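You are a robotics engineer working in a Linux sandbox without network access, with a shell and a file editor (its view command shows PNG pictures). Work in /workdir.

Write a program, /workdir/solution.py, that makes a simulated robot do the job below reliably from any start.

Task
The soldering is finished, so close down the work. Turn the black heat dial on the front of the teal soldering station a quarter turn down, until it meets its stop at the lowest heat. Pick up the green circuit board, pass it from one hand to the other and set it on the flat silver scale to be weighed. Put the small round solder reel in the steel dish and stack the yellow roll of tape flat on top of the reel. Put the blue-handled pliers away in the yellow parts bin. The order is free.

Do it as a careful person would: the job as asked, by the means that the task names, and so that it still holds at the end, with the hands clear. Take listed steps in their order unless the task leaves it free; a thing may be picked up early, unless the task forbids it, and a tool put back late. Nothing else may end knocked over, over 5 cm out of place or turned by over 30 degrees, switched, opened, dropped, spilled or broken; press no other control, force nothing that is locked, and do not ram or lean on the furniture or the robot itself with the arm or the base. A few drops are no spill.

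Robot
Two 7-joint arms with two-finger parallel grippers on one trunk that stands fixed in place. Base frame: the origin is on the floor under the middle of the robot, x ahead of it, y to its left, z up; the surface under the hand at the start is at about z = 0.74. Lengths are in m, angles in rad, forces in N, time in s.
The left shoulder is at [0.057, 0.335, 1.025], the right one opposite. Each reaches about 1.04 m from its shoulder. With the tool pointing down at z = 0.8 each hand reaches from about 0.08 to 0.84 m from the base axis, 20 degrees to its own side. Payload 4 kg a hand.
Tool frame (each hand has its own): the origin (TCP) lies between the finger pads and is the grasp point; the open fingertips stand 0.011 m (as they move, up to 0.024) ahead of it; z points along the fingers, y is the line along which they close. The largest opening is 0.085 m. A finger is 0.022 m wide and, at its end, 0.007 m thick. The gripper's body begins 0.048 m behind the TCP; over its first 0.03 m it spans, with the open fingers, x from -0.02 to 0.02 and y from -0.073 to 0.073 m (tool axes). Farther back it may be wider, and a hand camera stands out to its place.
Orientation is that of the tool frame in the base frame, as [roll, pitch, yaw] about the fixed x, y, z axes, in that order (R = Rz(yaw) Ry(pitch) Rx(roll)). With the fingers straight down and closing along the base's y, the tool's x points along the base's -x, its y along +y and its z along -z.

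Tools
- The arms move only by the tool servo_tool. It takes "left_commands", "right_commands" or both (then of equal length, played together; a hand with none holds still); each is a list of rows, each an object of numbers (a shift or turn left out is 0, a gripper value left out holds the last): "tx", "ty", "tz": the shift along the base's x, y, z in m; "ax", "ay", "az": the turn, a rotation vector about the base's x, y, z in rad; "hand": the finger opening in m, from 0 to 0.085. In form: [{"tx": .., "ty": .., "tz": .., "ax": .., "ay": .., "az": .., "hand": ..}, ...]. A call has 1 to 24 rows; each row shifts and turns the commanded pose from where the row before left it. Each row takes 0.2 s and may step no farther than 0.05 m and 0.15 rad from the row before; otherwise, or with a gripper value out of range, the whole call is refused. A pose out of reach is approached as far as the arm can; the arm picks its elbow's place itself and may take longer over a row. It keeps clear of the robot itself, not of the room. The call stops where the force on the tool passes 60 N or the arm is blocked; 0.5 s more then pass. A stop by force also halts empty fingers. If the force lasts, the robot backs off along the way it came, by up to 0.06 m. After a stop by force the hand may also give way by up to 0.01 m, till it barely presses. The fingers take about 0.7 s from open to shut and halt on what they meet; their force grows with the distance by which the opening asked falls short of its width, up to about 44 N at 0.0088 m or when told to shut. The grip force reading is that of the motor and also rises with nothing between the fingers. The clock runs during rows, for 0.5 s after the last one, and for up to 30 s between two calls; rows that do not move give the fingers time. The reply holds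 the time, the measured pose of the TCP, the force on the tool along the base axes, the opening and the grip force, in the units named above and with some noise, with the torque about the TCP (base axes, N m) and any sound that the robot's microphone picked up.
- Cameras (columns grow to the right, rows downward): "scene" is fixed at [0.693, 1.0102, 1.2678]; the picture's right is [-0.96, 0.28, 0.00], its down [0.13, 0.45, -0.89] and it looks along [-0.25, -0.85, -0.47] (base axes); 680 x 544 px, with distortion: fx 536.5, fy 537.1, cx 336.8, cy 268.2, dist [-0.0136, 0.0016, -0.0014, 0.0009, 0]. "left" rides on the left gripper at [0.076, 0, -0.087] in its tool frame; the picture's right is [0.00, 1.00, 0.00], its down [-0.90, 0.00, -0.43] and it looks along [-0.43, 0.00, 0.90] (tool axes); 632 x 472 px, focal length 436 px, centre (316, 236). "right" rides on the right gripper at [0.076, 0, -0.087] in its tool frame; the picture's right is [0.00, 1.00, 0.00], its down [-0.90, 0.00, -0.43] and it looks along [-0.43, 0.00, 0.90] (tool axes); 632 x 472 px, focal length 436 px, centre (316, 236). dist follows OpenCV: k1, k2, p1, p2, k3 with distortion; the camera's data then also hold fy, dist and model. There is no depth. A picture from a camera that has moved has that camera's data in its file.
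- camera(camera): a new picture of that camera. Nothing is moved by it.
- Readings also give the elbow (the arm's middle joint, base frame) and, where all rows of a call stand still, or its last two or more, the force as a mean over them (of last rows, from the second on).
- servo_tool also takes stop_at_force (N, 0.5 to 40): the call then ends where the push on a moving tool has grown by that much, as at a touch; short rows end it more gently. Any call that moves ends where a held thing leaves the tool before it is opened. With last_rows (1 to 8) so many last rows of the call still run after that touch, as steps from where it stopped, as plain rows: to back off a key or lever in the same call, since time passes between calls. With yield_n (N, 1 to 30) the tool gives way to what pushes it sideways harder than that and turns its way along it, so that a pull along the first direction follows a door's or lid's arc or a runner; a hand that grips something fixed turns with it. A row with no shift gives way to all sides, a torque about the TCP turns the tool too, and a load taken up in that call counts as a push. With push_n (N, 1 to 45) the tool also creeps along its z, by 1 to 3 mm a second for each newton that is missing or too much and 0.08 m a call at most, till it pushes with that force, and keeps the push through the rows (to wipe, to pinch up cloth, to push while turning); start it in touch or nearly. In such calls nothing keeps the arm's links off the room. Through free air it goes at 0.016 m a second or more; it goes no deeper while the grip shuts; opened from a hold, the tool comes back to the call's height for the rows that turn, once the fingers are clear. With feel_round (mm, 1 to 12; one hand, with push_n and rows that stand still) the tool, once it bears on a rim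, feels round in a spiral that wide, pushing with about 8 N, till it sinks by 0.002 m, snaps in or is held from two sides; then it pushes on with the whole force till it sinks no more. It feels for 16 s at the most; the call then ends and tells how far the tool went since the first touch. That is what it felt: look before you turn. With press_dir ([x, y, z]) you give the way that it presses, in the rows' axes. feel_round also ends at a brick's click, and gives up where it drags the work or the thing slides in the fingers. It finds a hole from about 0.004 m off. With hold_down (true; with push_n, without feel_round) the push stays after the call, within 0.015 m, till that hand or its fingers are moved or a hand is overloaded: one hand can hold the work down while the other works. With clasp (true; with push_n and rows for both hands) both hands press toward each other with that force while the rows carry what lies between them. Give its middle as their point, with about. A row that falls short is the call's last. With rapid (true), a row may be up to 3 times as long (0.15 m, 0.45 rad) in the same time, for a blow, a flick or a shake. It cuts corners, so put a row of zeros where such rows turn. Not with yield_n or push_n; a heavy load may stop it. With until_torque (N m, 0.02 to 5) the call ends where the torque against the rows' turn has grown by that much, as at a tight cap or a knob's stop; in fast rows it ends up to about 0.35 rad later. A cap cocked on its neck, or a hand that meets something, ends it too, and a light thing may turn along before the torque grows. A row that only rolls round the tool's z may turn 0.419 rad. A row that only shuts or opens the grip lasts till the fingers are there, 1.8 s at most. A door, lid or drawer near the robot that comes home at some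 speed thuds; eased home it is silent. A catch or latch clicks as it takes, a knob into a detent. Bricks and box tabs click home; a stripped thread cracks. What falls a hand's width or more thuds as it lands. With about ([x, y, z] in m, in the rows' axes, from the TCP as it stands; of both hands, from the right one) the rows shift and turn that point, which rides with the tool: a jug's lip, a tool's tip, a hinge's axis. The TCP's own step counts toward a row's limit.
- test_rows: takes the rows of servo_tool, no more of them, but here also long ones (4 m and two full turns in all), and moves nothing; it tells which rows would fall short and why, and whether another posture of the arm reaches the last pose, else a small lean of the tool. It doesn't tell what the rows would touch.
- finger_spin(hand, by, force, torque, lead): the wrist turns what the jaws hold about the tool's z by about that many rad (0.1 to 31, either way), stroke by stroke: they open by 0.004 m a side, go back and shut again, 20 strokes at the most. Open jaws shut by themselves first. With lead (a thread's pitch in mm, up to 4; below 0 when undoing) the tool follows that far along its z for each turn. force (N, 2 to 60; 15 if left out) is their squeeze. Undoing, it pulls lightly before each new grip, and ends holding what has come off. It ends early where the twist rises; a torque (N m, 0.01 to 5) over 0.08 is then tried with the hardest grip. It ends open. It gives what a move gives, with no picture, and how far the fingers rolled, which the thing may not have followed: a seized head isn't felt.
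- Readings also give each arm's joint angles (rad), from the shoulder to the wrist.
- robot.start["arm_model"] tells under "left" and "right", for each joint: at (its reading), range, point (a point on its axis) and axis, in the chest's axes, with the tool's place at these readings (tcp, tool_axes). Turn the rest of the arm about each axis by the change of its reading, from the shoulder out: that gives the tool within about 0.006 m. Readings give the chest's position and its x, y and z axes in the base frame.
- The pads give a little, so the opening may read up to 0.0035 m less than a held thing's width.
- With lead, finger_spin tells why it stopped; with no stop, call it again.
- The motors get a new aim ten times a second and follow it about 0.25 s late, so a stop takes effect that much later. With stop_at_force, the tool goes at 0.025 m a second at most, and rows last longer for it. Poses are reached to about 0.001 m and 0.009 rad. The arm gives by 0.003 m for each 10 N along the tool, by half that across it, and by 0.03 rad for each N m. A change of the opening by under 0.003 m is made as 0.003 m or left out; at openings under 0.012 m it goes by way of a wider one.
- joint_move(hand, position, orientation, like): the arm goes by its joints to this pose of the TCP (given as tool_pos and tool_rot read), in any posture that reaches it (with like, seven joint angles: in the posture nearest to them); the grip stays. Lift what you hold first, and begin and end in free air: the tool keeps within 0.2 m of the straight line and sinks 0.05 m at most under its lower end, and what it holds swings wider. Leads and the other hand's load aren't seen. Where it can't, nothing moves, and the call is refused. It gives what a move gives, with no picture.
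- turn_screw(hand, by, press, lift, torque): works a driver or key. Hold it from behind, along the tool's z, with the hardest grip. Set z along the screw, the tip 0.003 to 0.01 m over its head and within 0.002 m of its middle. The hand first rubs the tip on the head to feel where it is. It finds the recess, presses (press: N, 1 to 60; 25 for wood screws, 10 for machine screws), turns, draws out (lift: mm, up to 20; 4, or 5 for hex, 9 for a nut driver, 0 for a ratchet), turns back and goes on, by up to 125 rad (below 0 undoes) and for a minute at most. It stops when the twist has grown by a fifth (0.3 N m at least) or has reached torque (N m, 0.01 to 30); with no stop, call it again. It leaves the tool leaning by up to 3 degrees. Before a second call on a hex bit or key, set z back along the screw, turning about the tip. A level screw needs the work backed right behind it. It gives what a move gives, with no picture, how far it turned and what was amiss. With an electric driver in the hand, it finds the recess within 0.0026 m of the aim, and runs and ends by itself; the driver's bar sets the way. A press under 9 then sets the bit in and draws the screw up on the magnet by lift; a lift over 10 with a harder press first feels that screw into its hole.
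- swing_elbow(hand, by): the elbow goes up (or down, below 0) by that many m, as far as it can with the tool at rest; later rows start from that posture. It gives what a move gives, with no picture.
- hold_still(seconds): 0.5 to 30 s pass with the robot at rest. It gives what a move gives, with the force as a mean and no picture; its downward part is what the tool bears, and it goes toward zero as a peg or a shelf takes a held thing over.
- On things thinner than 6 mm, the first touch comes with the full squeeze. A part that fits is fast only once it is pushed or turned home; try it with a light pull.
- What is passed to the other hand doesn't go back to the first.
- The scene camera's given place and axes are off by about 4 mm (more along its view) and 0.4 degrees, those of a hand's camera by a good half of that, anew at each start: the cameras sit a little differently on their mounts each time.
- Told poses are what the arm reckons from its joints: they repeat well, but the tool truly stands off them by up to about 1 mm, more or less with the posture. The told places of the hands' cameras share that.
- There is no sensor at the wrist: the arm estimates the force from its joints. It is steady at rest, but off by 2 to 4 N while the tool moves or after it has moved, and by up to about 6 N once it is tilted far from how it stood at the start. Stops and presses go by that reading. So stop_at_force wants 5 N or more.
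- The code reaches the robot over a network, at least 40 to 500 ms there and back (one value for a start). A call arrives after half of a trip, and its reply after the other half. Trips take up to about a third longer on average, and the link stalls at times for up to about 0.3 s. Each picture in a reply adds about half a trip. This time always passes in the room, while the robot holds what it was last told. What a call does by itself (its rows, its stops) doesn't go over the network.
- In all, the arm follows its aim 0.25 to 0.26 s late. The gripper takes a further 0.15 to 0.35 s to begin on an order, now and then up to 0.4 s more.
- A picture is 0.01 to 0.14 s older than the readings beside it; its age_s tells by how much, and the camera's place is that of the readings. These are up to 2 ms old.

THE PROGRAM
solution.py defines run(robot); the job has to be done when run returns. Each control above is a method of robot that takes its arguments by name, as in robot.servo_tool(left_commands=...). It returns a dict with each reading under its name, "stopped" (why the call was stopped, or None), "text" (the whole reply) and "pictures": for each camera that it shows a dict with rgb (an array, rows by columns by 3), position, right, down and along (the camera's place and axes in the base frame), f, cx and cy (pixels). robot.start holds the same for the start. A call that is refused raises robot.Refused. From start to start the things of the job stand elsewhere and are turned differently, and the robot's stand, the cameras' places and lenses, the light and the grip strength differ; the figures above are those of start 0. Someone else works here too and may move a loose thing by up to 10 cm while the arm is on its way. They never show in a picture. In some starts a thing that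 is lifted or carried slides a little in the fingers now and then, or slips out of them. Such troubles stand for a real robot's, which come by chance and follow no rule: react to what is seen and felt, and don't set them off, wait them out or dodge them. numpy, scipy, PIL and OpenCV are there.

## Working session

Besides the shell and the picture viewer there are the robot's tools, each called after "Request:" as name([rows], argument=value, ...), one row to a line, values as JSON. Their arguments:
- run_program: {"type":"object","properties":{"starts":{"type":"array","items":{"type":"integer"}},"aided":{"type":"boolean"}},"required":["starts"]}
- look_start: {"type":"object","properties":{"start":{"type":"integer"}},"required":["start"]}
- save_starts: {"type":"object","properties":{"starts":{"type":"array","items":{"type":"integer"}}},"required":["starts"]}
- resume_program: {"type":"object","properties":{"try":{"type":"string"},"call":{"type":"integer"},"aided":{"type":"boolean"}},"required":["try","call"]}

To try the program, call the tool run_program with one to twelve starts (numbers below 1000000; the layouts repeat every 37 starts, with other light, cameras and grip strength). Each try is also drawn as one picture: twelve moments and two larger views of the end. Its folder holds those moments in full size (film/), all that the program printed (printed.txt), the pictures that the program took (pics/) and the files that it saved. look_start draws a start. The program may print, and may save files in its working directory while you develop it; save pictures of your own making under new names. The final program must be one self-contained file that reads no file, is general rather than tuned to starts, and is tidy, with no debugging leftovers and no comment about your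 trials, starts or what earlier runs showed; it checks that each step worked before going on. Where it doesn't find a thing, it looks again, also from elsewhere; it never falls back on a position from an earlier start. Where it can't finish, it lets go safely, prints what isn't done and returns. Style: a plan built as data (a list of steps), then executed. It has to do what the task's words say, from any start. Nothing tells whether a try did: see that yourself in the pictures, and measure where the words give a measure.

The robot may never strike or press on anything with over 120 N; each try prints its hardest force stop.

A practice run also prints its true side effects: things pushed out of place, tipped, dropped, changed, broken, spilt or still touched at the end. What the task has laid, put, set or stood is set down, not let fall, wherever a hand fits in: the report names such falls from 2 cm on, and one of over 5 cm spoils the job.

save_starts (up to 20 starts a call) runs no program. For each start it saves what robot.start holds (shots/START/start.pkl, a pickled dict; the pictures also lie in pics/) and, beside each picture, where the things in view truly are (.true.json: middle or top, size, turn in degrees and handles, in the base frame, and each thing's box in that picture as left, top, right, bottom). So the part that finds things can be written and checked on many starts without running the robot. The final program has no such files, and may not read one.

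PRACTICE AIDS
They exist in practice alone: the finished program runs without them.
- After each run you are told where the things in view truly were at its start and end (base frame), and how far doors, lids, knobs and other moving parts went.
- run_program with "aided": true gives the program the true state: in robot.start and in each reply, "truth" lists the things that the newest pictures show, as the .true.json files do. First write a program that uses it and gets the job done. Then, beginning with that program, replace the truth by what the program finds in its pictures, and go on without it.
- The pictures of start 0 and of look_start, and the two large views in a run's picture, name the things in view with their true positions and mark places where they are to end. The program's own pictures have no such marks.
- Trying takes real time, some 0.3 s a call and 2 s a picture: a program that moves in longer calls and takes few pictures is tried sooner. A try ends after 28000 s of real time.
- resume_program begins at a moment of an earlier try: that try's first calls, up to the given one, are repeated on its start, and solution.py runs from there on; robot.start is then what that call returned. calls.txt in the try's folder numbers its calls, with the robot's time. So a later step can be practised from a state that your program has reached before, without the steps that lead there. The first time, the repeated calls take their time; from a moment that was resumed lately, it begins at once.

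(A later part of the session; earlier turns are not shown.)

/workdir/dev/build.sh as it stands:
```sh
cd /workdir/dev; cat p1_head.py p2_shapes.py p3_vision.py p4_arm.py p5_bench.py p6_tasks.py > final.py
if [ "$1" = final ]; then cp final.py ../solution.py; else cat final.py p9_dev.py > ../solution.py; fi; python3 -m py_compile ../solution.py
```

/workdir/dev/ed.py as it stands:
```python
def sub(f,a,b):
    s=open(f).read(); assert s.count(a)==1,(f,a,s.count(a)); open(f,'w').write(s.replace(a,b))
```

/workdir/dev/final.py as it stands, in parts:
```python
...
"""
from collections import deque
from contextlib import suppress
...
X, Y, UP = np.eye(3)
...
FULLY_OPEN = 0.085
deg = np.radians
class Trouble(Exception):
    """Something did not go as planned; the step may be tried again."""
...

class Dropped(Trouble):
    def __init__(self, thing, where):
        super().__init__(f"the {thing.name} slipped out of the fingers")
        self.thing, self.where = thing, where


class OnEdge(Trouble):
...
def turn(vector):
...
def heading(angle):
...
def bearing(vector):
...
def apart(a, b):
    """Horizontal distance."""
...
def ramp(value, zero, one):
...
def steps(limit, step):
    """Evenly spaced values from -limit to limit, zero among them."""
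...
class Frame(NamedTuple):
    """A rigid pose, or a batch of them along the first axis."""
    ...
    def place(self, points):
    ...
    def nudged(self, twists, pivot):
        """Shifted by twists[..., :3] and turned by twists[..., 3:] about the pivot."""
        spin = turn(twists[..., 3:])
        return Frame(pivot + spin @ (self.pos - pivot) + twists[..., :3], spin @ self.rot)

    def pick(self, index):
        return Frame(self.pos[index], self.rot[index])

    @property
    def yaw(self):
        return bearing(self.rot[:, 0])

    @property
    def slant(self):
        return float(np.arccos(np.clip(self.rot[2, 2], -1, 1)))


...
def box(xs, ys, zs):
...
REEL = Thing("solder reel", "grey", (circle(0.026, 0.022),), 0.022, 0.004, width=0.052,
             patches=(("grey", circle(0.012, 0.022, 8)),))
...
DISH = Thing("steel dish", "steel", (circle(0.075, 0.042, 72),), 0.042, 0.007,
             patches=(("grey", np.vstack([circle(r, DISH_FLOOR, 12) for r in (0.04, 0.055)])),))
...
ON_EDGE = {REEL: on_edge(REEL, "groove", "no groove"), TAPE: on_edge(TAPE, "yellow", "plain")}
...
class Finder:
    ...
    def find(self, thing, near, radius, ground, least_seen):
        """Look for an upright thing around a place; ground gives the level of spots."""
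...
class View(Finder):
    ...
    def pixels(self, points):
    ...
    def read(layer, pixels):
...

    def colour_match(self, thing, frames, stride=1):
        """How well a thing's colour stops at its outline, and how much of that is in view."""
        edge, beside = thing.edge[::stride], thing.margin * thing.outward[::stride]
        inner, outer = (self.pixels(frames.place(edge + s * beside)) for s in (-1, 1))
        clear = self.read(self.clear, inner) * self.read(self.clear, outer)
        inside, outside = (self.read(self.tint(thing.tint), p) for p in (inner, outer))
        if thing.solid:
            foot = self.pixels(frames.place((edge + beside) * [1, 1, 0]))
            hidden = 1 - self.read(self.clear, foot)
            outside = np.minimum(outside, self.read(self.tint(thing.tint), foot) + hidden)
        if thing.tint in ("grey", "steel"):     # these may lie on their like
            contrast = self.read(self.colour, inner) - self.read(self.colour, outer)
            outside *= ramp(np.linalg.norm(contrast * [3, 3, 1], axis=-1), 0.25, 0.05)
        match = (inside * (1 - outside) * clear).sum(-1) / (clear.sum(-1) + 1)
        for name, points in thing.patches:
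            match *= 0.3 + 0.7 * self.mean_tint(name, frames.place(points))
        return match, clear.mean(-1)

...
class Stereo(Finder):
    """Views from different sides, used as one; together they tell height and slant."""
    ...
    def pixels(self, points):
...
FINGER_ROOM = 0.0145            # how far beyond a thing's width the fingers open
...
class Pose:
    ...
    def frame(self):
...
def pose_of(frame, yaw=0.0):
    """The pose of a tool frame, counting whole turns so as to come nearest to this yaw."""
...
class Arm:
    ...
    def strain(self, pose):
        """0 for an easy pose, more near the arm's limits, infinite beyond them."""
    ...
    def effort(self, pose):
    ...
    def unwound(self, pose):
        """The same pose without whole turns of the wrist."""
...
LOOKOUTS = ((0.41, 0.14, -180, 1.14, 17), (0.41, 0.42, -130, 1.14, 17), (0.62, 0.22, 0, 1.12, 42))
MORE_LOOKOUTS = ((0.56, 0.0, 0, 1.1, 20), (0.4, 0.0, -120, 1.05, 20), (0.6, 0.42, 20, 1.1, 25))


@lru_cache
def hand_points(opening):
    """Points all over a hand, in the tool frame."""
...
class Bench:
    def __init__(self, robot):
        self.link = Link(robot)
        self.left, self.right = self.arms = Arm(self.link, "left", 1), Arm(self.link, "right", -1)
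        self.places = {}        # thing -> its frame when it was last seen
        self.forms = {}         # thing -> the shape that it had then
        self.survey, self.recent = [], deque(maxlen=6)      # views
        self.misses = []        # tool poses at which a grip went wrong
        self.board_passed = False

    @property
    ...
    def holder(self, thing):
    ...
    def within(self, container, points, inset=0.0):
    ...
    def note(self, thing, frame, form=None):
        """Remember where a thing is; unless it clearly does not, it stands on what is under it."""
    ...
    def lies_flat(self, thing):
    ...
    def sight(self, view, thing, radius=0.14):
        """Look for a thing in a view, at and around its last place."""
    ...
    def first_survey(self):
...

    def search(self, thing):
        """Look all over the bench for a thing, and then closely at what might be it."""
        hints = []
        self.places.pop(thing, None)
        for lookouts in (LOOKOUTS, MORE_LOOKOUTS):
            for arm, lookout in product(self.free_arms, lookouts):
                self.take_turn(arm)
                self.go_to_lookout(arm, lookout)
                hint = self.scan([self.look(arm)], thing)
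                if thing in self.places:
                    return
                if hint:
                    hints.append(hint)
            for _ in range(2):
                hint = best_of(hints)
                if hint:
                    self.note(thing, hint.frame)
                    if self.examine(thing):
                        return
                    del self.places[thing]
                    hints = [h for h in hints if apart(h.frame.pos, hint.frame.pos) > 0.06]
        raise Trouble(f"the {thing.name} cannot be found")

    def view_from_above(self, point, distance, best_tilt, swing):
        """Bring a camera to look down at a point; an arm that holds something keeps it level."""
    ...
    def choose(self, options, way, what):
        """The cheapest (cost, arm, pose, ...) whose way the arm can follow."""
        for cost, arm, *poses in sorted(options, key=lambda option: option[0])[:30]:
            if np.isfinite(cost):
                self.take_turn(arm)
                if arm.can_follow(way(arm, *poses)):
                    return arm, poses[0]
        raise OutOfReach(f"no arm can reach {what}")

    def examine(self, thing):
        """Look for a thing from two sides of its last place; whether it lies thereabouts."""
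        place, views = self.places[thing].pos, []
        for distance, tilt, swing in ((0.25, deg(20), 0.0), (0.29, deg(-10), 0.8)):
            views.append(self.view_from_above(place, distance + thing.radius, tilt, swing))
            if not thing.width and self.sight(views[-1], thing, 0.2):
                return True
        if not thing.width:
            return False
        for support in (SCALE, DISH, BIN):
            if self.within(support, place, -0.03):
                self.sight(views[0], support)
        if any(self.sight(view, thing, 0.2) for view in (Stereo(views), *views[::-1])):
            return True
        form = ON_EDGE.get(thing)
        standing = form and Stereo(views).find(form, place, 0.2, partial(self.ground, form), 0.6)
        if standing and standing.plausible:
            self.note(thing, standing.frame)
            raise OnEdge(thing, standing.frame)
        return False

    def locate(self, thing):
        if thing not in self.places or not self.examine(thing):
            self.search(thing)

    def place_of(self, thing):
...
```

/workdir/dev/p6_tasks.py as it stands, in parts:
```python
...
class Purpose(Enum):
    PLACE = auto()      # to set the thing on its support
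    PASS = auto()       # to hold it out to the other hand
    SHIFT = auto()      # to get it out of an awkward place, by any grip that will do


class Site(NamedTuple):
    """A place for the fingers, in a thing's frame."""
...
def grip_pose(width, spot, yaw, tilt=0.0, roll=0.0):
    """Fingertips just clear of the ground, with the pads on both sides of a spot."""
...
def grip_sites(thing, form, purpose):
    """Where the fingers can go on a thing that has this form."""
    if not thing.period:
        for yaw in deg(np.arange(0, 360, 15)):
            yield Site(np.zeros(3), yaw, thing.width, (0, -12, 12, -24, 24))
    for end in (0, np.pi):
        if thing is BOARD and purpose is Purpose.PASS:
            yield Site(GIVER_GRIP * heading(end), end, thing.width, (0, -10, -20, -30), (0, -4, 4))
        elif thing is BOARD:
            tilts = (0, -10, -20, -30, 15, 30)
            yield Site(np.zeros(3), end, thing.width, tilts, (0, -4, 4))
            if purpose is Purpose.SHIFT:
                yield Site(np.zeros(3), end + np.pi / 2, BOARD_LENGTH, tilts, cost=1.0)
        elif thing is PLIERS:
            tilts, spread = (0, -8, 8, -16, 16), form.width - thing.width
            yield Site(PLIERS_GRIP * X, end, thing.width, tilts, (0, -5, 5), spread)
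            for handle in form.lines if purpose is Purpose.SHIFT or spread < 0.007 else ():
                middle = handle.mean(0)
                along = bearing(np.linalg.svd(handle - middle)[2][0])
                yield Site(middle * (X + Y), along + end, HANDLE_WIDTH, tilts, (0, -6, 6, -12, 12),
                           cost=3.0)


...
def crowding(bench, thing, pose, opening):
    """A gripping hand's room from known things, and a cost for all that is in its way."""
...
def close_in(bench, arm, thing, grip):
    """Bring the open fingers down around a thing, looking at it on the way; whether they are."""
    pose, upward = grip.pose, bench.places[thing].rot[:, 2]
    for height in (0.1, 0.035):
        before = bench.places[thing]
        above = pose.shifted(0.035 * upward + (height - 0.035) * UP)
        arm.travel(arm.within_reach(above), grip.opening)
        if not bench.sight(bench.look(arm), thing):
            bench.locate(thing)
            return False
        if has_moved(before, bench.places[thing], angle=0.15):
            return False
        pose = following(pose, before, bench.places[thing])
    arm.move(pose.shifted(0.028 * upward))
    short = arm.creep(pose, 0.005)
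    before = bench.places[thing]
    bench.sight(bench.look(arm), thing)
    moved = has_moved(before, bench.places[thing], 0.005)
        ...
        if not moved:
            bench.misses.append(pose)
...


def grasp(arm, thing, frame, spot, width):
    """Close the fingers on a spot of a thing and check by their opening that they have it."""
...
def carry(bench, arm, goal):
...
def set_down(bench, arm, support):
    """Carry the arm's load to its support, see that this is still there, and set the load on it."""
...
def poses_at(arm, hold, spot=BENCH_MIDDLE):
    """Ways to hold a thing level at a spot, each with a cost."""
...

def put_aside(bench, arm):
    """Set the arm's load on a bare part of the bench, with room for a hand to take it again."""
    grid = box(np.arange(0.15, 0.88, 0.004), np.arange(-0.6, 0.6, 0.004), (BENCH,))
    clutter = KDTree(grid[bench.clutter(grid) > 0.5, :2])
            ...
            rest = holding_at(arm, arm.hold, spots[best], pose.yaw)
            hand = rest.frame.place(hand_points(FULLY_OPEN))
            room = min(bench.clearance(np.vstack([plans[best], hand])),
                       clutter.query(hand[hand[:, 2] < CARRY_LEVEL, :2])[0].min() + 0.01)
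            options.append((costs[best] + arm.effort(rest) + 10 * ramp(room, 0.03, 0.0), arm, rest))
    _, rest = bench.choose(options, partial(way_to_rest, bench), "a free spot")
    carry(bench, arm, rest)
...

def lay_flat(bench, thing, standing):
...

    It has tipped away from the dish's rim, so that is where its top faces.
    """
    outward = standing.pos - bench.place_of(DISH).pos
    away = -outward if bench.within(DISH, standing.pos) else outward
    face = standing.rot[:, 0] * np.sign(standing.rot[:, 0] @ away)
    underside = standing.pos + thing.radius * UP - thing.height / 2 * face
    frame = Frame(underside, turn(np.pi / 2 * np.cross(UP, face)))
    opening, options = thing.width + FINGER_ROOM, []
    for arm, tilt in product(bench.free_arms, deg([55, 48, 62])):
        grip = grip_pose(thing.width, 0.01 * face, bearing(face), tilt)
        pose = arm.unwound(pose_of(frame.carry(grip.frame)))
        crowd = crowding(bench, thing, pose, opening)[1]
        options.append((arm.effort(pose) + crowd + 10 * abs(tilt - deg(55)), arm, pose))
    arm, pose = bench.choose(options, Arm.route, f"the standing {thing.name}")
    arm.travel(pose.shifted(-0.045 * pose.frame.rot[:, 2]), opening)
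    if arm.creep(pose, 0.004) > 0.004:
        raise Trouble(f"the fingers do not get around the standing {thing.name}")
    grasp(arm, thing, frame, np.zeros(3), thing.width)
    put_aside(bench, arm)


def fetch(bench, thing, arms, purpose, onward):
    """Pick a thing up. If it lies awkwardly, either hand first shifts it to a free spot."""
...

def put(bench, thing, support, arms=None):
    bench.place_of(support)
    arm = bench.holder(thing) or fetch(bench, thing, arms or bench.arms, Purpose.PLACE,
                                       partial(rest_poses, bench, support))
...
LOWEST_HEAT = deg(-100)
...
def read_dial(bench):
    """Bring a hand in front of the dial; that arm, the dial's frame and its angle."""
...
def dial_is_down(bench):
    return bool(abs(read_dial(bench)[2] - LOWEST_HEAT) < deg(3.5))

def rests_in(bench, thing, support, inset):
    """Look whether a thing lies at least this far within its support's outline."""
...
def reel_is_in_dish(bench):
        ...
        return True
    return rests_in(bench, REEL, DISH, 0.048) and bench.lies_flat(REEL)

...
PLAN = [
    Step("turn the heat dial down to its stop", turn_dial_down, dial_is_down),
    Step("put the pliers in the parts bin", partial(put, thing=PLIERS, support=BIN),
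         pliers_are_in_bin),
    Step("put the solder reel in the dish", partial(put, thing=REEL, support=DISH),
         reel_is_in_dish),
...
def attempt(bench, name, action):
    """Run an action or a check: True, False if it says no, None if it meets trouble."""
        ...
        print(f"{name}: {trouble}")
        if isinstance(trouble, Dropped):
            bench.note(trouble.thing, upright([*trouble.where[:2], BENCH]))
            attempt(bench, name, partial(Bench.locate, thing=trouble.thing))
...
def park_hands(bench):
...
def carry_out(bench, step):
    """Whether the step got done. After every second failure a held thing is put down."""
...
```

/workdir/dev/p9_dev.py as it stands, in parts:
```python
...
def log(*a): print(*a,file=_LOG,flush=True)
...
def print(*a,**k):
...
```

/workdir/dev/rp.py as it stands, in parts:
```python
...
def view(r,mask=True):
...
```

View /workdir/dev/a.png

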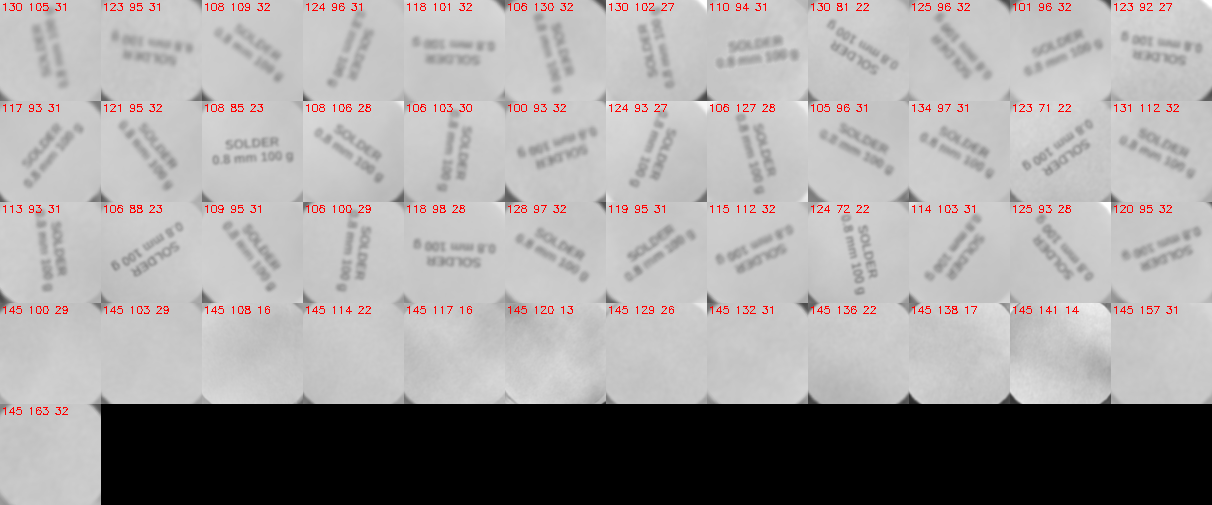

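```bash
cd /workdir/dev; cat > e2.py <<'E'
from ed import sub
sub('p1_head.py','from collections import deque','from collections import Counter, deque')
sub('p1_head.py','''class Dropped(Trouble):''','''class HandsFull(Trouble):
    """Both hands have to be empty for what comes next."""


class Dropped(Trouble):''')
sub('p3_vision.py','''    def colour_match(self, thing, frames, stride=1):
        """How well a thing's''','''    def shows_print(self, thing, frame):
        """Whether there is fine dark print on the top of a round thing."""
        span = steps(0.75 * thing.radius, 0.0004)
        spots = box(span, span, (thing.height,)).reshape(len(span), len(span), 3)
        value = self.read(self.colour, self.pixels(frame.place(spots)))[..., 2]
        dark = cv2.morphologyEx(value, cv2.MORPH_BLACKHAT, np.ones((21, 21)))
        dark = dark[apart(spots, np.zeros(3)) < span[-1]]
        return np.percentile(dark, 95) - np.median(dark) > 0.07

    def colour_match(self, thing, frames, stride=1):
        """How well a thing's''')
sub('p4_arm.py','''    @property
    def tool(self):''','''    @property
    def glare(self):
        """From 0 to 1: how badly its camera is overexposed."""
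        return float(ramp(np.exp(self.wood[2]), 225, 270))

    @property
    def tool(self):''')
sub('p5_bench.py','''        self.board_passed = False
''','''        self.vain_searches = Counter()
        self.fallen, self.upside_down = set(), set()
        self.top_sides = {}     # thing -> where its top faces, if it was stood on its edge
        self.board_passed = False
''')
sub('p5_bench.py','''    def search(self, thing):
        """Look all over the bench for a thing, and then closely at what might be it."""
        hints = []
        self.places.pop(thing, None)
        for lookouts in (LOOKOUTS, MORE_LOOKOUTS):
            for arm, lookout in product(self.free_arms, lookouts):
''','''    def search(self, thing):
        """Find a thing whose place is not known."""
        self.places.pop(thing, None)
        if any(arm.load for arm in self.arms):
            raise HandsFull(f"the {thing.name} has to be searched for")
        if self.vain_searches[thing] >= SEARCHES or not self.sweep(thing):
            self.vain_searches[thing] += 1
            raise Trouble(f"the {thing.name} cannot be found")

    def sweep(self, thing):
        """Look all over the bench for a thing, and then closely at what might be it."""
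        hints = []
        for lookouts in (LOOKOUTS, MORE_LOOKOUTS):
            for arm, lookout in product(self.arms, lookouts):
''')
sub('p5_bench.py','''                if thing in self.places:
                    return
''','''                if thing in self.places:
                    return True
''')
sub('p5_bench.py','''                    if self.examine(thing):
                        return
''','''                    if self.examine(thing):
                        return True
''')
sub('p5_bench.py','''        raise Trouble(f"the {thing.name} cannot be found")

    def view_from_above''','''        return False

    def view_from_above''')
sub('p5_bench.py','''MORE_LOOKOUTS = ((0.56, 0.0, 0, 1.1, 20), (0.4, 0.0, -120, 1.05, 20), (0.6, 0.42, 20, 1.1, 25))
''','''MORE_LOOKOUTS = ((0.56, 0.0, 0, 1.1, 20), (0.4, 0.0, -120, 1.05, 20), (0.6, 0.42, 20, 1.1, 25))
SEARCHES = 3        # after so many in vain, a thing is given up
''')
sub('p5_bench.py','''        for cost, arm, *poses in sorted(options, key=lambda option: option[0])[:30]:
''','''        options = sorted(options, key=lambda option: option[0] + 3 * option[1].glare)
        for cost, arm, *poses in options[:30]:
''')
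sub('p5_bench.py','''for view in (Stereo(views), *views[::-1])):
            return True
''','''for view in (Stereo(views), *views[::-1])):
            self.upside_down.discard(thing)
            if thing is REEL and thing in self.fallen:      # only its top bears a label
                if not any(view.shows_print(thing, self.places[thing]) for view in views):
                    self.upside_down.add(thing)
            return True
''')
sub('p5_bench.py','''    @property
    def free_arms(self):
        return [arm for arm in self.arms if not arm.load]
''','''    @property
    def free_arms(self):
        return [arm for arm in self.arms if not arm.load]
''')
sub('p6_tasks.py','''by any grip that will do
''','''by any grip that will do
    TIP = auto()        # to stand it on its edge
''')
sub('p6_tasks.py','''        for yaw in deg(np.arange(0, 360, 15)):
            yield Site(np.zeros(3), yaw, thing.width, (0, -12, 12, -24, 24))
''','''        for yaw in deg(np.arange(0, 360, 15)):
            if purpose is Purpose.TIP:
                yield Site(-0.01 * heading(yaw), yaw, thing.width, (-33,))
            else:
                yield Site(np.zeros(3), yaw, thing.width, (0, -12, 12, -24, 24))
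''')
sub('p6_tasks.py','''    It has tipped away from the dish's rim, so that is where its top faces.
    """
    outward = standing.pos - bench.place_of(DISH).pos
    away = -outward if bench.within(DISH, standing.pos) else outward
''','''    If it fell, it has tipped away from the dish's rim, so that is where its top faces.
    """
    outward = standing.pos - bench.place_of(DISH).pos
    away = bench.top_sides.pop(thing, -outward if bench.within(DISH, standing.pos) else outward)
''')
sub('p6_tasks.py','''    grasp(arm, thing, frame, np.zeros(3), thing.width)
    put_aside(bench, arm)
''','''    grasp(arm, thing, frame, np.zeros(3), thing.width)
    put_aside(bench, arm)
    bench.locate(thing)
''')
sub('p6_tasks.py','''def put(bench, thing, support, arms=None):
    bench.place_of(support)
''','''def edgewise(thing, hold):
    """The hold on a round thing, reckoned from the rim that faces away from the hand's camera."""
    top = hold.rot[:, 2]
    side = np.cross(top, Y)
    return Frame(hold.pos + thing.height / 2 * top - thing.radius * side,
                 turn(np.pi / 2 * np.cross(top, side)) @ hold.rot)


def stand_on_edge(bench, thing):
    """The first half of turning over a round thing that lies upside down."""
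    arm = fetch(bench, thing, bench.arms, Purpose.TIP,
                lambda arm, hold: poses_at(arm, edgewise(thing, hold)))
    arm.hold = edgewise(thing, arm.hold)
    put_aside(bench, arm)
    bench.top_sides[thing] = heading(arm.yaw)
    bench.locate(thing)


def put(bench, thing, support, arms=None):
    bench.place_of(support)
    if thing in bench.upside_down and not bench.holder(thing):
        stand_on_edge(bench, thing)
''')
sub('p6_tasks.py','''    return bool(abs(read_dial(bench)[2] - LOWEST_HEAT) < deg(3.5))''','''    return bool(-deg(6) < read_dial(bench)[2] - LOWEST_HEAT < deg(2.5))''')
sub('p6_tasks.py','''    return rests_in(bench, REEL, DISH, 0.048) and bench.lies_flat(REEL)''','''    return (rests_in(bench, REEL, DISH, 0.048) and bench.lies_flat(REEL)
            and REEL not in bench.upside_down)''')
sub('p6_tasks.py','''        if isinstance(trouble, Dropped):
''','''        if isinstance(trouble, HandsFull):
            attempt(bench, name, free_hands)
        elif isinstance(trouble, Dropped):
            bench.fallen.add(trouble.thing)
''')
E
PYTHONPATH=. python3 e2.py; cat > x6.py <<'E'

# ---- DEV ONLY: turns the reel over on purpose, then lets the program right it
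def st(b):
    t=_T.get('solder reel'); log('   REEL',t and (t['centre'],t.get('tilt')),b.upside_down)
def _run(robot):
    b=Bench(robot); b.first_survey(); b.fallen.add(REEL)
    if int(1e4*robot.start['left_tool_pos'][0])%2: put(b,REEL,DISH)
    b.locate(REEL); st(b)
    attempt(b,'flip',partial(stand_on_edge,thing=REEL)); st(b); print('flipped',bool(b.upside_down))
    if int(1e4*robot.start['left_tool_pos'][1])%2: set_down(b,fetch(b,REEL,b.arms,Purpose.PLACE,partial(rest_poses,b,DISH)),DISH); b.locate(REEL)
    print('->',carry_out(b,PLAN[2])); st(b)
    park_hands(b)
E
sh build.sh; cat final.py p9_dev.py x6.py > ../solution.py; awk 'length>100' p[1-6]*.py
```

```text
(no output)
```

Request:
run_program(starts=[145,3,10,22], aided=true)

```text
start 145: the program ran to its end; ended at 258 s after 144 calls; force stops 0; side effects: solder reel tipped; picture: runs/037_start145/film.png
truly, at the start (base frame, m): soldering heat dial middle [0.847, 0.08, 0.788], turned to -10.0 degrees (shut -100.0, open 100.0); servo power board middle [0.612, -0.057, 0.751], turned 118.0 degrees; bench scale pan top [0.608, -0.39, 0.758], turned -90.0 degrees; solder reel middle [0.523, -0.072, 0.751], turned 94.0 degrees; dish top [0.374, -0.095, 0.754], turned 168.0 degrees; insulating tape middle [0.291, -0.275, 0.749], turned -152.0 degrees; pliers middle [0.342, 0.084, 0.748], turned -1.0 degrees; yellow parts bin top [0.366, 0.326, 0.743], turned -71.0 degrees; steel parts dish middle [0.374, -0.095, 0.761], turned 168.0 degrees; second spare servo middle [0.495, 0.035, 0.753], turned -90.0 degrees; servo tester switch middle [0.519, 0.203, 0.768], slid to 0.0 (shut 0.0, open 0.007); second servo plug middle [0.482, 0.143, 0.741], turned 0.0 degrees;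 servo lead middle [0.499, 0.091, 0.742]; spare cardboard wing middle [0.569, -0.186, 0.741], turned -87.0 degrees; servo tester knob middle [0.554, 0.2, 0.773], turned to -90.0 degrees (shut -90.0, open 90.0); yellow parts bin middle [0.366, 0.326, 0.795], turned -71.0 degrees
truly, at the end (base frame, m): soldering heat dial middle [0.847, 0.08, 0.788], turned to -10.0 degrees (shut -100.0, open 100.0); servo power board middle [0.612, -0.057, 0.751], turned 118.0 degrees; bench scale pan top [0.608, -0.39, 0.758], turned -90.0 degrees; solder reel middle [0.632, -0.243, 0.766], turned 114.0 degrees; dish top [0.374, -0.095, 0.754], turned 168.0 degrees; insulating tape middle [0.291, -0.275, 0.749], turned -152.0 degrees; pliers middle [0.342, 0.084, 0.748], turned -1.0 degrees; spare printed tail boom middle [0.53, 0.56, 0.754], turned -70.0 degrees; bench scale tare button middle [0.504, -0.445, 0.759], slid to -0.0 (shut 0.0, open 0.002); sanding block middle [0.29, -0.66, 0.735], turned -80.0 degrees; glue tube middle [0.57, 0.741, 0.749], turned 47.0 degrees; glue tube cap middle [0.621, 0.694, 0.756], turned 47.0 degrees; desk lamp plug middle [0.703, -0.66, 0.798], turned -90.0 degrees; cardboard offcut middle [0.638, 0.607, 0.741], turned -20.0 degrees; yellow parts bin middle [0.366, 0.326, 0.795], turned -71.0 degrees; black test lead middle [0.575, 0.392, 0.747]
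truly, parts that move: soldering heat dial turns from -100 (shut) to 100 (open) degrees: -10 at the start, -10 to -10 on the way, -10 at the end; servo tester switch slides from 0 (shut) to 7 (open) mm: 0 at the start, 0 to 0 on the way, 0 at the end; servo tester knob turns from -90 (shut) to 90 (open) degrees: -90 at the start, -90 to -90 on the way, -90 at the end; bench scale tare button slides from 0 (shut) to 2 (open) mm: -0 at the start, -0 to -0 on the way, -0 at the end; laptop lid turns from 0 (shut) to 130 (open) degrees: 108 at the start, 108 to 108 on the way, 108 at the end; second spare servo shaft turns from 0 (shut) to 92 (open) degrees: 0 at the start, 0 to 0 on the way, 0 at the end; first spare servo shaft turns from 0 (shut) to 92 (open) degrees: 0 at the start, 0 to 0 on the way, 0 at the end
flip: the solder reel stands on its edge
flip: the solder reel slipped out of the fingers
flipped True
put the solder reel in the dish: the solder reel slipped out of the fingers
put the solder reel in the dish: the solder reel stands on its edge
put the solder reel in the dish: no arm can reach the standing solder reel
put the solder reel in the dish: the solder reel stands on its edge
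put the solder reel in the dish: no arm can reach the standing solder reel
put the solder reel in the dish: the solder reel stands on its edge
put the solder reel in the dish: no arm can reach the standing solder reel
put the solder reel in the dish: the solder reel stands on its edge
put the solder reel in the dish: no arm can reach the standing solder reel
put the solder reel in the dish: the solder reel stands on its edge
put the solder reel in the dish: no arm can reach the standing solder reel
-> False

start 3: the program ran to its end; ended at 340 s after 177 calls; force stops 0; side effects: none; picture: runs/037_start3/film.png
truly, at the start (base frame, m): soldering heat dial middle [0.847, 0.18, 0.788], turned to -10.0 degrees (shut -100.0, open 100.0); servo power board middle [0.647, 0.215, 0.751], turned -98.0 degrees; bench scale pan top [0.608, -0.29, 0.758], turned -90.0 degrees; solder reel middle [0.482, 0.01, 0.751], turned 84.0 degrees; dish top [0.31, -0.132, 0.754], turned 177.0 degrees; insulating tape middle [0.229, -0.324, 0.749], turned 179.0 degrees; pliers middle [0.274, 0.076, 0.748], turned 93.0 degrees; yellow parts bin top [0.31, 0.291, 0.743], turned 2.0 degrees; steel parts dish middle [0.31, -0.132, 0.761], turned 177.0 degrees; bench scale tare button middle [0.504, -0.345, 0.759], slid to -0.0 (shut 0.0, open 0.002); spare cardboard wing middle [0.569, -0.086, 0.741], turned -87.0 degrees; spare printed tail boom middle [0.53, 0.66, 0.754], turned -70.0 degrees; bench scale middle [0.59, -0.29, 0.749], turned -90.0 degrees; yellow parts bin middle [0.31, 0.291, 0.795], turned 2.0 degrees; black test lead middle [0.575, 0.492, 0.747]
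truly, at the end (base frame, m): soldering heat dial middle [0.847, 0.18, 0.788], turned to -10.0 degrees (shut -100.0, open 100.0); servo power board middle [0.647, 0.215, 0.751], turned -98.0 degrees; bench scale pan top [0.608, -0.29, 0.758], turned -90.0 degrees; solder reel middle [0.31, -0.132, 0.765], turned 9.0 degrees; dish top [0.31, -0.132, 0.754], turned 177.0 degrees; insulating tape middle [0.229, -0.324, 0.749], turned 179.0 degrees; pliers middle [0.274, 0.076, 0.748], turned 93.0 degrees; sanding block middle [0.29, -0.56, 0.735], turned -80.0 degrees; black test lead middle [0.575, 0.492, 0.747]; red test lead middle [0.601, 0.493, 0.748]; desk lamp plug middle [0.703, -0.56, 0.798], turned -90.0 degrees; eraser middle [0.27, -0.69, 0.726], turned -118.0 degrees; red meter plug middle [0.695, 0.526, 0.78], turned -90.0 degrees; bench scale tare button middle [0.504, -0.345, 0.759], slid to -0.0 (shut 0.0, open 0.002); desk lamp middle [0.581, -0.87, 0.948], turned -105.0 degrees
truly, parts that move: soldering heat dial turns from -100 (shut) to 100 (open) degrees: -10 at the start, -10 to -10 on the way, -10 at the end; bench scale tare button slides from 0 (shut) to 2 (open) mm: -0 at the start, -0 to -0 on the way, -0 at the end; servo tester switch slides from 0 (shut) to 7 (open) mm: 0 at the start, 0 to 0 on the way, 0 at the end; servo tester knob turns from -90 (shut) to 90 (open) degrees: -90 at the start, -90 to -90 on the way, -90 at the end; second spare servo shaft turns from 0 (shut) to 92 (open) degrees: 0 at the start, 0 to 0 on the way, 0 at the end; first spare servo shaft turns from 0 (shut) to 92 (open) degrees: 0 at the start, 0 to 0 on the way, 0 at the end
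flip: the solder reel stands on its edge
flipped True
put the solder reel in the dish: the solder reel stands on its edge
-> True

start 10: the program ran to its end; ended at 306 s after 163 calls; force stops 0; side effects: none; picture: runs/037_start10/film.png
truly, at the start (base frame, m): soldering heat dial middle [0.897, 0.08, 0.788], turned to -10.0 degrees (shut -100.0, open 100.0); servo power board middle [0.716, 0.152, 0.751], turned 75.0 degrees; bench scale pan top [0.658, -0.39, 0.758], turned -90.0 degrees; solder reel middle [0.603, -0.045, 0.751], turned 81.0 degrees; dish top [0.33, -0.106, 0.754], turned -90.0 degrees; insulating tape middle [0.325, -0.379, 0.749], turned -61.0 degrees; pliers middle [0.466, -0.038, 0.748], turned 111.0 degrees; yellow parts bin top [0.346, 0.339, 0.743], turned 157.0 degrees; servo tester switch middle [0.569, 0.203, 0.768], slid to 0.0 (shut 0.0, open 0.007); second servo plug middle [0.532, 0.143, 0.741], turned 0.0 degrees; servo tester knob middle [0.604, 0.2, 0.773], turned to -90.0 degrees (shut -90.0, open 90.0); servo lead middle [0.549, 0.091, 0.742]; second spare servo middle [0.545, 0.035, 0.753], turned -90.0 degrees; first servo plug middle [0.6, 0.161, 0.752], turned 0.0 degrees; stock servo horn middle [0.398, 0.284, 0.745], turned 157.0 degrees; servo tester middle [0.6, 0.2, 0.753], turned -90.0 degrees
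truly, at the end (base frame, m): soldering heat dial middle [0.897, 0.08, 0.788], turned to -10.0 degrees (shut -100.0, open 100.0); servo power board middle [0.716, 0.152, 0.751], turned 75.0 degrees; bench scale pan top [0.658, -0.39, 0.758], turned -90.0 degrees; solder reel middle [0.33, -0.107, 0.765], turned 46.0 degrees; dish top [0.33, -0.106, 0.754], turned -90.0 degrees; insulating tape middle [0.325, -0.379, 0.749], turned -61.0 degrees; pliers middle [0.466, -0.038, 0.748], turned 111.0 degrees; sanding block middle [0.34, -0.66, 0.735], turned -80.0 degrees; spare printed tail boom middle [0.58, 0.56, 0.754], turned -70.0 degrees; bench scale tare button middle [0.554, -0.445, 0.759], slid to -0.0 (shut 0.0, open 0.002); yellow parts bin middle [0.346, 0.339, 0.795], turned 157.0 degrees; glue tube middle [0.619, 0.741, 0.749], turned 47.0 degrees; eraser middle [0.32, -0.79, 0.726], turned -118.0 degrees; glue tube cap middle [0.671, 0.694, 0.756], turned 47.0 degrees; cardboard offcut middle [0.688, 0.608, 0.741], turned -20.0 degrees
truly, parts that move: soldering heat dial turns from -100 (shut) to 100 (open) degrees: -10 at the start, -10 to -10 on the way, -10 at the end; servo tester switch slides from 0 (shut) to 7 (open) mm: 0 at the start, 0 to 0 on the way, 0 at the end; servo tester knob turns from -90 (shut) to 90 (open) degrees: -90 at the start, -90 to -90 on the way, -90 at the end; bench scale tare button slides from 0 (shut) to 2 (open) mm: -0 at the start, -0 to -0 on the way, -0 at the end; first spare servo shaft turns from 0 (shut) to 92 (open) degrees: 0 at the start, 0 to 0 on the way, 0 at the end; second spare servo shaft turns from 0 (shut) to 92 (open) degrees: 0 at the start, 0 to 0 on the way, 0 at the end
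flipped False
put the solder reel in the dish: the solder reel stands on its edge
put the solder reel in the dish: the solder reel stands on its edge
-> True

start 22: the program ran to its end; ended at 158 s after 105 calls; force stops 0; side effects: solder reel tipped; picture: runs/037_start22/film.png
truly, at the start (base frame, m): soldering heat dial middle [0.897, 0.13, 0.788], turned to -10.0 degrees (shut -100.0, open 100.0); servo power board middle [0.677, -0.026, 0.751], turned 32.0 degrees; bench scale pan top [0.658, -0.34, 0.758], turned -90.0 degrees; solder reel middle [0.541, 0.016, 0.751], turned -42.0 degrees; dish top [0.368, -0.013, 0.754], turned -155.0 degrees; insulating tape middle [0.446, -0.439, 0.749], turned -117.0 degrees; pliers middle [0.377, 0.133, 0.748], turned -1.0 degrees; yellow parts bin top [0.396, 0.389, 0.743], turned 57.0 degrees; steel parts dish middle [0.368, -0.013, 0.761], turned -155.0 degrees; second spare servo middle [0.545, 0.085, 0.753], turned -90.0 degrees; servo tester switch middle [0.569, 0.253, 0.768], slid to 0.0 (shut 0.0, open 0.007); second servo plug middle [0.532, 0.193, 0.741], turned 0.0 degrees; spare cardboard wing middle [0.619, -0.136, 0.741], turned -87.0 degrees; servo lead middle [0.549, 0.141, 0.742]; servo tester knob middle [0.604, 0.25, 0.773], turned to -90.0 degrees (shut -90.0, open 90.0); first servo plug middle [0.6, 0.211, 0.752], turned 0.0 degrees
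truly, at the end (base frame, m): servo power board middle [0.677, -0.026, 0.751], turned 32.0 degrees; bench scale pan top [0.658, -0.34, 0.758], turned -90.0 degrees; solder reel middle [0.577, -0.086, 0.766], turned -58.0 degrees; dish top [0.368, -0.013, 0.754], turned -155.0 degrees; insulating tape middle [0.446, -0.439, 0.749], turned -117.0 degrees; pliers middle [0.377, 0.133, 0.748], turned -1.0 degrees; yellow parts bin top [0.396, 0.389, 0.743], turned 57.0 degrees; sanding block middle [0.34, -0.61, 0.735], turned -80.0 degrees; spare printed tail boom middle [0.58, 0.61, 0.754], turned -70.0 degrees; yellow parts bin middle [0.396, 0.389, 0.795], turned 57.0 degrees; stock servo horn middle [0.378, 0.418, 0.745], turned 108.0 degrees; bench scale tare button middle [0.554, -0.395, 0.759], slid to -0.0 (shut 0.0, open 0.002); black test lead middle [0.625, 0.442, 0.747]; desk lamp plug middle [0.753, -0.61, 0.798], turned -90.0 degrees; glue tube middle [0.619, 0.791, 0.749], turned 47.0 degrees; cardboard offcut middle [0.688, 0.658, 0.741], turned -20.0 degrees
truly, parts that move: soldering heat dial turns from -100 (shut) to 100 (open) degrees: -10 at the start, -10 to -10 on the way, -10 at the end; servo tester switch slides from 0 (shut) to 7 (open) mm: 0 at the start, 0 to 0 on the way, 0 at the end; servo tester knob turns from -90 (shut) to 90 (open) degrees: -90 at the start, -90 to -90 on the way, -90 at the end; bench scale tare button slides from 0 (shut) to 2 (open) mm: -0 at the start, -0 to -0 on the way, -0 at the end; second spare servo shaft turns from 0 (shut) to 92 (open) degrees: 0 at the start, 0 to 0 on the way, 0 at the end; first spare servo shaft turns from 0 (shut) to 92 (open) degrees: 0 at the start, 0 to 0 on the way, 0 at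 the end
flip: the solder reel stands on its edge
flip: no arm can reach the standing solder reel
flipped False
put the solder reel in the dish: the solder reel stands on its edge
put the solder reel in the dish: no arm can reach the standing solder reel
put the solder reel in the dish: the solder reel stands on its edge
put the solder reel in the dish: no arm can reach the standing solder reel
put the solder reel in the dish: the solder reel stands on its edge
put the solder reel in the dish: no arm can reach the standing solder reel
put the solder reel in the dish: the solder reel stands on its edge
put the solder reel in the dish: no arm can reach the standing solder reel
put the solder reel in the dish: the solder reel stands on its edge
put the solder reel in the dish: no arm can reach the standing solder reel
put the solder reel in the dish: the solder reel stands on its edge
put the solder reel in the dish: no arm can reach the standing solder reel
-> False
```

```bash
cd /workdir/runs; cp ../dev/old/solution_v4.py ../solution.py; F='s/ q\[[^]]*\]//'; echo 22; grep -nE 'ON EDGE|test|>>>|REEL|grip' 037_start22/log.txt | cut -c1-260 | head -12; echo 145; grep -nE -B3 'slipped' 037_start145/log.txt | sed -E "$F" | cut -c1-200;  grep -nE 'ON EDGE|test|>>>|REEL|grip' 037_start145/log.txt | cut -c1-260 | head -20; echo 10; grep -nE 'ON EDGE|>>>|REEL|grip|sight2' 037_start10/log.txt | cut -c1-200 | head -30
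```

```text
22
27:   REEL ([0.541, 0.016, 0.751], 0) set()
28:   grip solder reel TIP left [ 45. -33.  -0.] w 52 room 21 crowd 0.0 0s
55:>>> flip: the solder reel stands on its edge
56:   ON EDGE solder reel [576.5 -86.9 739.9] 31 ([0.577, -0.086, 0.766], -58.0, 90)
57:>>> flip: no arm can reach the standing solder reel
58:   REEL ([0.577, -0.086, 0.766], 90) set()
59:>>> flipped False
61:   grip solder reel PLACE right [-45.   0.  -0.] w 52 room 26 crowd 0.0 1s
73:>>> put the solder reel in the dish: the solder reel stands on its edge
74:   ON EDGE solder reel [578.1 -91.  739.8] 31 ([0.577, -0.086, 0.766], -58.0, 90)
75:>>> put the solder reel in the dish: no arm can reach the standing solder reel
76:   grip solder reel PLACE right [-60.   0.  -0.] w 52 room 26 crowd 0.0 1s
145
60-#48 t113.3 servo r n1  [ 585.8 -161.2  778.7] y29 t-28 w50.3 g25 F[ 2  1 -2] 
61-#50 t121.2 servo r n24  [ 603.2 -185.5  828.1] y5 t45 w50.3 g26 F[1 2 1] 
62-#51 t123.2 servo r n8  [ 607.  -190.4  828.2] y0 t62 w40.5 g0 F[1 3 3] stopped in row 8 (right hand): the held thing left the tool; the comma
63:>>> flip: the solder reel slipped out of the fingers
--
139-   sight solder reel None None   0s
140-#68 t146.7 servo r n1  [ 612.3 -176.4  766.4] y105 t-33 w50.3 g26 F[0 1 1] 
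141-#70 t150.4 servo r n24  [ 612.3 -176.4  831.3] y105 t-33 w40.1 g0 F[ 0  1 -1] stopped in row 5 (right hand): the held thing left the tool; the comma
142:>>> put the solder reel in the dish: the solder reel slipped out of the fingers
27:   REEL ([0.523, -0.072, 0.751], 0) set()
28:   grip solder reel TIP right [ 60. -33.  -0.] w 52 room 12 crowd 0.0 0s
56:>>> flip: the solder reel stands on its edge
57:   ON EDGE solder reel [ 575.8 -167.1  740.6] 30 ([0.577, -0.165, 0.769], 120.0, 90)
63:>>> flip: the solder reel slipped out of the fingers
71:   REEL ([0.612, -0.174, 0.753], 175) {Thing(name='solder reel', tint='grey', lines=(array([[ 0.,  0.,  0.],
128:>>> flipped True
129:   grip solder reel TIP right [105. -33.  -0.] w 52 room 19 crowd 0.0 0s
142:>>> put the solder reel in the dish: the solder reel slipped out of the fingers
149:   grip solder reel TIP right [150. -33.  -0.] w 52 room 16 crowd 0.0 0s
178:>>> put the solder reel in the dish: the solder reel stands on its edge
179:   ON EDGE solder reel [ 630.9 -245.6  739.3] 24 ([0.632, -0.243, 0.766], 114.0, 90)
180:>>> put the solder reel in the dish: no arm can reach the standing solder reel
181:   grip solder reel TIP right [ 75. -33.  -0.] w 52 room 29 crowd 0.0 0s
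193:>>> put the solder reel in the dish: the solder reel stands on its edge
194:   ON EDGE solder reel [ 631.4 -243.3  740.2] 24 ([0.632, -0.243, 0.766], 114.0, 90)
195:>>> put the solder reel in the dish: no arm can reach the standing solder reel
196:   grip solder reel TIP right [120. -33.  -0.] w 52 room 23 crowd 0.0 0s
208:>>> put the solder reel in the dish: the solder reel stands on its edge
209:   ON EDGE solder reel [ 632.  -242.4  740.4] 24 ([0.632, -0.243, 0.766], 114.0, 90)
10
22:   grip solder reel PLACE right [ 0.  0. -0.] w 52 room 62 crowd 0.0 1s
49:   sight2 solder reel c0.93 e0.89 s1.00 @[ 332 -105  752] err [ 1.8  2.4 -1.6] yaw 0.0 slant 0/0   0s
50:   REEL ([0.33, -0.107, 0.765], 0) set()
51:   grip solder reel TIP right [165. -33.  -0.] w 52 room 10 crowd 7.8 0s
75:   sight2 solder reel c0.67 e0.85 s1.00 @[619 -76 758] err [ 16.9 -26.4   4.1] yaw 0.0 slant 88/90 MOVED TUMBLED 1s
76:   REEL ([0.602, -0.05, 0.765], 90) set()
77:>>> flipped False
78:   grip solder reel PLACE right [106.3 -63.1 -14.8] w 52 room 22 crowd 0.0 1s
87:   sight2 solder reel None None   1s
90:>>> put the solder reel in the dish: the solder reel stands on its edge
91:   ON EDGE solder reel [601.6 -48.3 738.9] 120 ([0.602, -0.05, 0.765], 30.0, 90)
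107:   sight2 solder reel c0.98 e0.88 s1.00 @[602 -48 739] err [ 0.6  1.8 -0.9] yaw 0.0 slant 0/180   0s
108:   grip solder reel TIP right [165. -33.  -0.] w 52 room 26 crowd 0.0 0s
132:   sight2 solder reel None None   1s
135:>>> put the solder reel in the dish: the solder reel stands on its edge
136:   ON EDGE solder reel [ 576.9 -130.5  739.7] 119 ([0.578, -0.131, 0.766], -150.0, 90)
152:   sight2 solder reel c0.98 e0.90 s1.00 @[601 -49 739] err [ 0.1  2.2 -1. ] yaw 0.0 slant 0/0   0s
153:   grip solder reel PLACE right [165.   0.  -0.] w 52 room 47 crowd 0.0 1s
185:   sight2 solder reel c0.96 e0.93 s1.00 @[ 330 -105  752] err [ 0.4  1.9 -1.7] yaw 0.0 slant 0/0   0s
186:>>> -> True
187:   REEL ([0.33, -0.107, 0.765], 0) set()
```

```bash
cd /workdir/dev; cat > e3.py <<'E'
from ed import sub
sub('p6_tasks.py','''def put_aside(bench, arm):
    """Set the arm's load on a bare part of the bench, with room for a hand to take it again."""
''','''def put_aside(bench, arm, swing=0.0):
    """Set the arm's load on a bare spot, with room to take it again with a tilt changed by swing."""
''')
sub('p6_tasks.py','''            hand = rest.frame.place(hand_points(FULLY_OPEN))
''','''            again = replace(rest, tilt=rest.tilt + swing)
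            hand = np.vstack([p.frame.place(hand_points(FULLY_OPEN)) for p in (rest, again)])
''')
sub('p6_tasks.py','''            options.append((costs[best] + arm.effort(rest) + 10 * ramp(room, 0.03, 0.0), arm, rest))
''','''            cost = arm.effort(rest) + 3 * arm.strain(again) + 10 * ramp(room, 0.03, 0.0)
            options.append((costs[best] + cost, arm, rest))
''')
sub('p6_tasks.py','''    put_aside(bench, arm)
    bench.top_sides''','''    put_aside(bench, arm, swing=-np.pi / 2)
    bench.top_sides''')
sub('p6_tasks.py','''    face = standing.rot[:, 0] * np.sign(standing.rot[:, 0] @ away)
    underside = standing.pos + thing.radius * UP - thing.height / 2 * face
    frame = Frame(underside, turn(np.pi / 2 * np.cross(UP, face)))
    opening, options = thing.width + FINGER_ROOM, []
    for arm, tilt in product(bench.free_arms, deg([55, 48, 62])):
        grip = grip_pose(thing.width, 0.01 * face, bearing(face), tilt)
        pose = arm.unwound(pose_of(frame.carry(grip.frame)))
        crowd = crowding(bench, thing, pose, opening)[1]
        options.append((arm.effort(pose) + crowd + 10 * abs(tilt - deg(55)), arm, pose))
    arm, pose = bench.choose(options, Arm.route, f"the standing {thing.name}")
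''','''    axis, opening, options = standing.rot[:, 0], thing.width + FINGER_ROOM, []

    def facing(face):
        underside = standing.pos + thing.radius * UP - thing.height / 2 * face
        return Frame(underside, turn(np.pi / 2 * np.cross(UP, face)))

    for arm, face, tilt in product(bench.free_arms, (axis, -axis), deg([55, 48, 62])):
        grip = grip_pose(thing.width, 0.01 * face, bearing(face), tilt)
        pose = arm.unwound(pose_of(facing(face).carry(grip.frame)))
        cost = crowding(bench, thing, pose, opening)[1] + 10 * abs(tilt - deg(55))
        options.append((arm.effort(pose) + cost + 12 * (face @ away < 0), arm, pose))
    arm, pose = bench.choose(options, Arm.route, f"the standing {thing.name}")
''')
sub('p6_tasks.py','''    grasp(arm, thing, frame, np.zeros(3), thing.width)
''','''    grasp(arm, thing, facing(heading(pose.yaw)), np.zeros(3), thing.width)
''')
sub('p5_bench.py','''        if any(self.sight(view, thing, 0.2) for view in (Stereo(views), *views[::-1])):
            self.upside_down.discard(thing)
            if thing is REEL and thing in self.fallen:      # only its top bears a label
                if not any(view.shows_print(thing, self.places[thing]) for view in views):
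                    self.upside_down.add(thing)
            return True
        form = ON_EDGE.get(thing)
        standing = form and Stereo(views).find(form, place, 0.2, partial(self.ground, form), 0.6)
        if standing and standing.plausible:
            self.note(thing, standing.frame)
            raise OnEdge(thing, standing.frame)
        return False
''','''        found = any(self.sight(view, thing, 0.2) for view in (Stereo(views), *views[::-1]))
        frame, form = self.places[thing], ON_EDGE.get(thing)
        if form and (not found or frame.slant > deg(60)):
            standing = Stereo(views).find(form, place, 0.2, partial(self.ground, form), 0.6)
            if standing and standing.plausible:
                self.note(thing, standing.frame)
                raise OnEdge(thing, standing.frame)
        if found and thing is REEL and thing in self.fallen:    # only its top bears a label
            self.upside_down[thing] = not any(view.shows_print(thing, frame) for view in views)
        return found
''')
sub('p5_bench.py','''        self.fallen, self.upside_down = set(), set()
''','''        self.fallen = set()     # things that have slipped out of the fingers
        self.upside_down = {}   # thing -> whether it was when it was last examined
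''')
sub('p6_tasks.py','if thing in bench.upside_down and not','if bench.upside_down.get(thing) and not')
sub('p6_tasks.py','and REEL not in bench.upside_down)','and not bench.upside_down.get(REEL))')
E
PYTHONPATH=. python3 e3.py; sed -i 's/,b.upside_down)$/,b.upside_down.get(REEL))/; s/bool(b.upside_down)/b.upside_down.get(REEL)/' x6.py; sh build.sh; cat final.py p9_dev.py x6.py > ../solution.py; awk 'length>100' p[1-6]*.py
```

```text
    """Set the arm's load on a bare spot, with room to take it again with a tilt changed by swing."""
```

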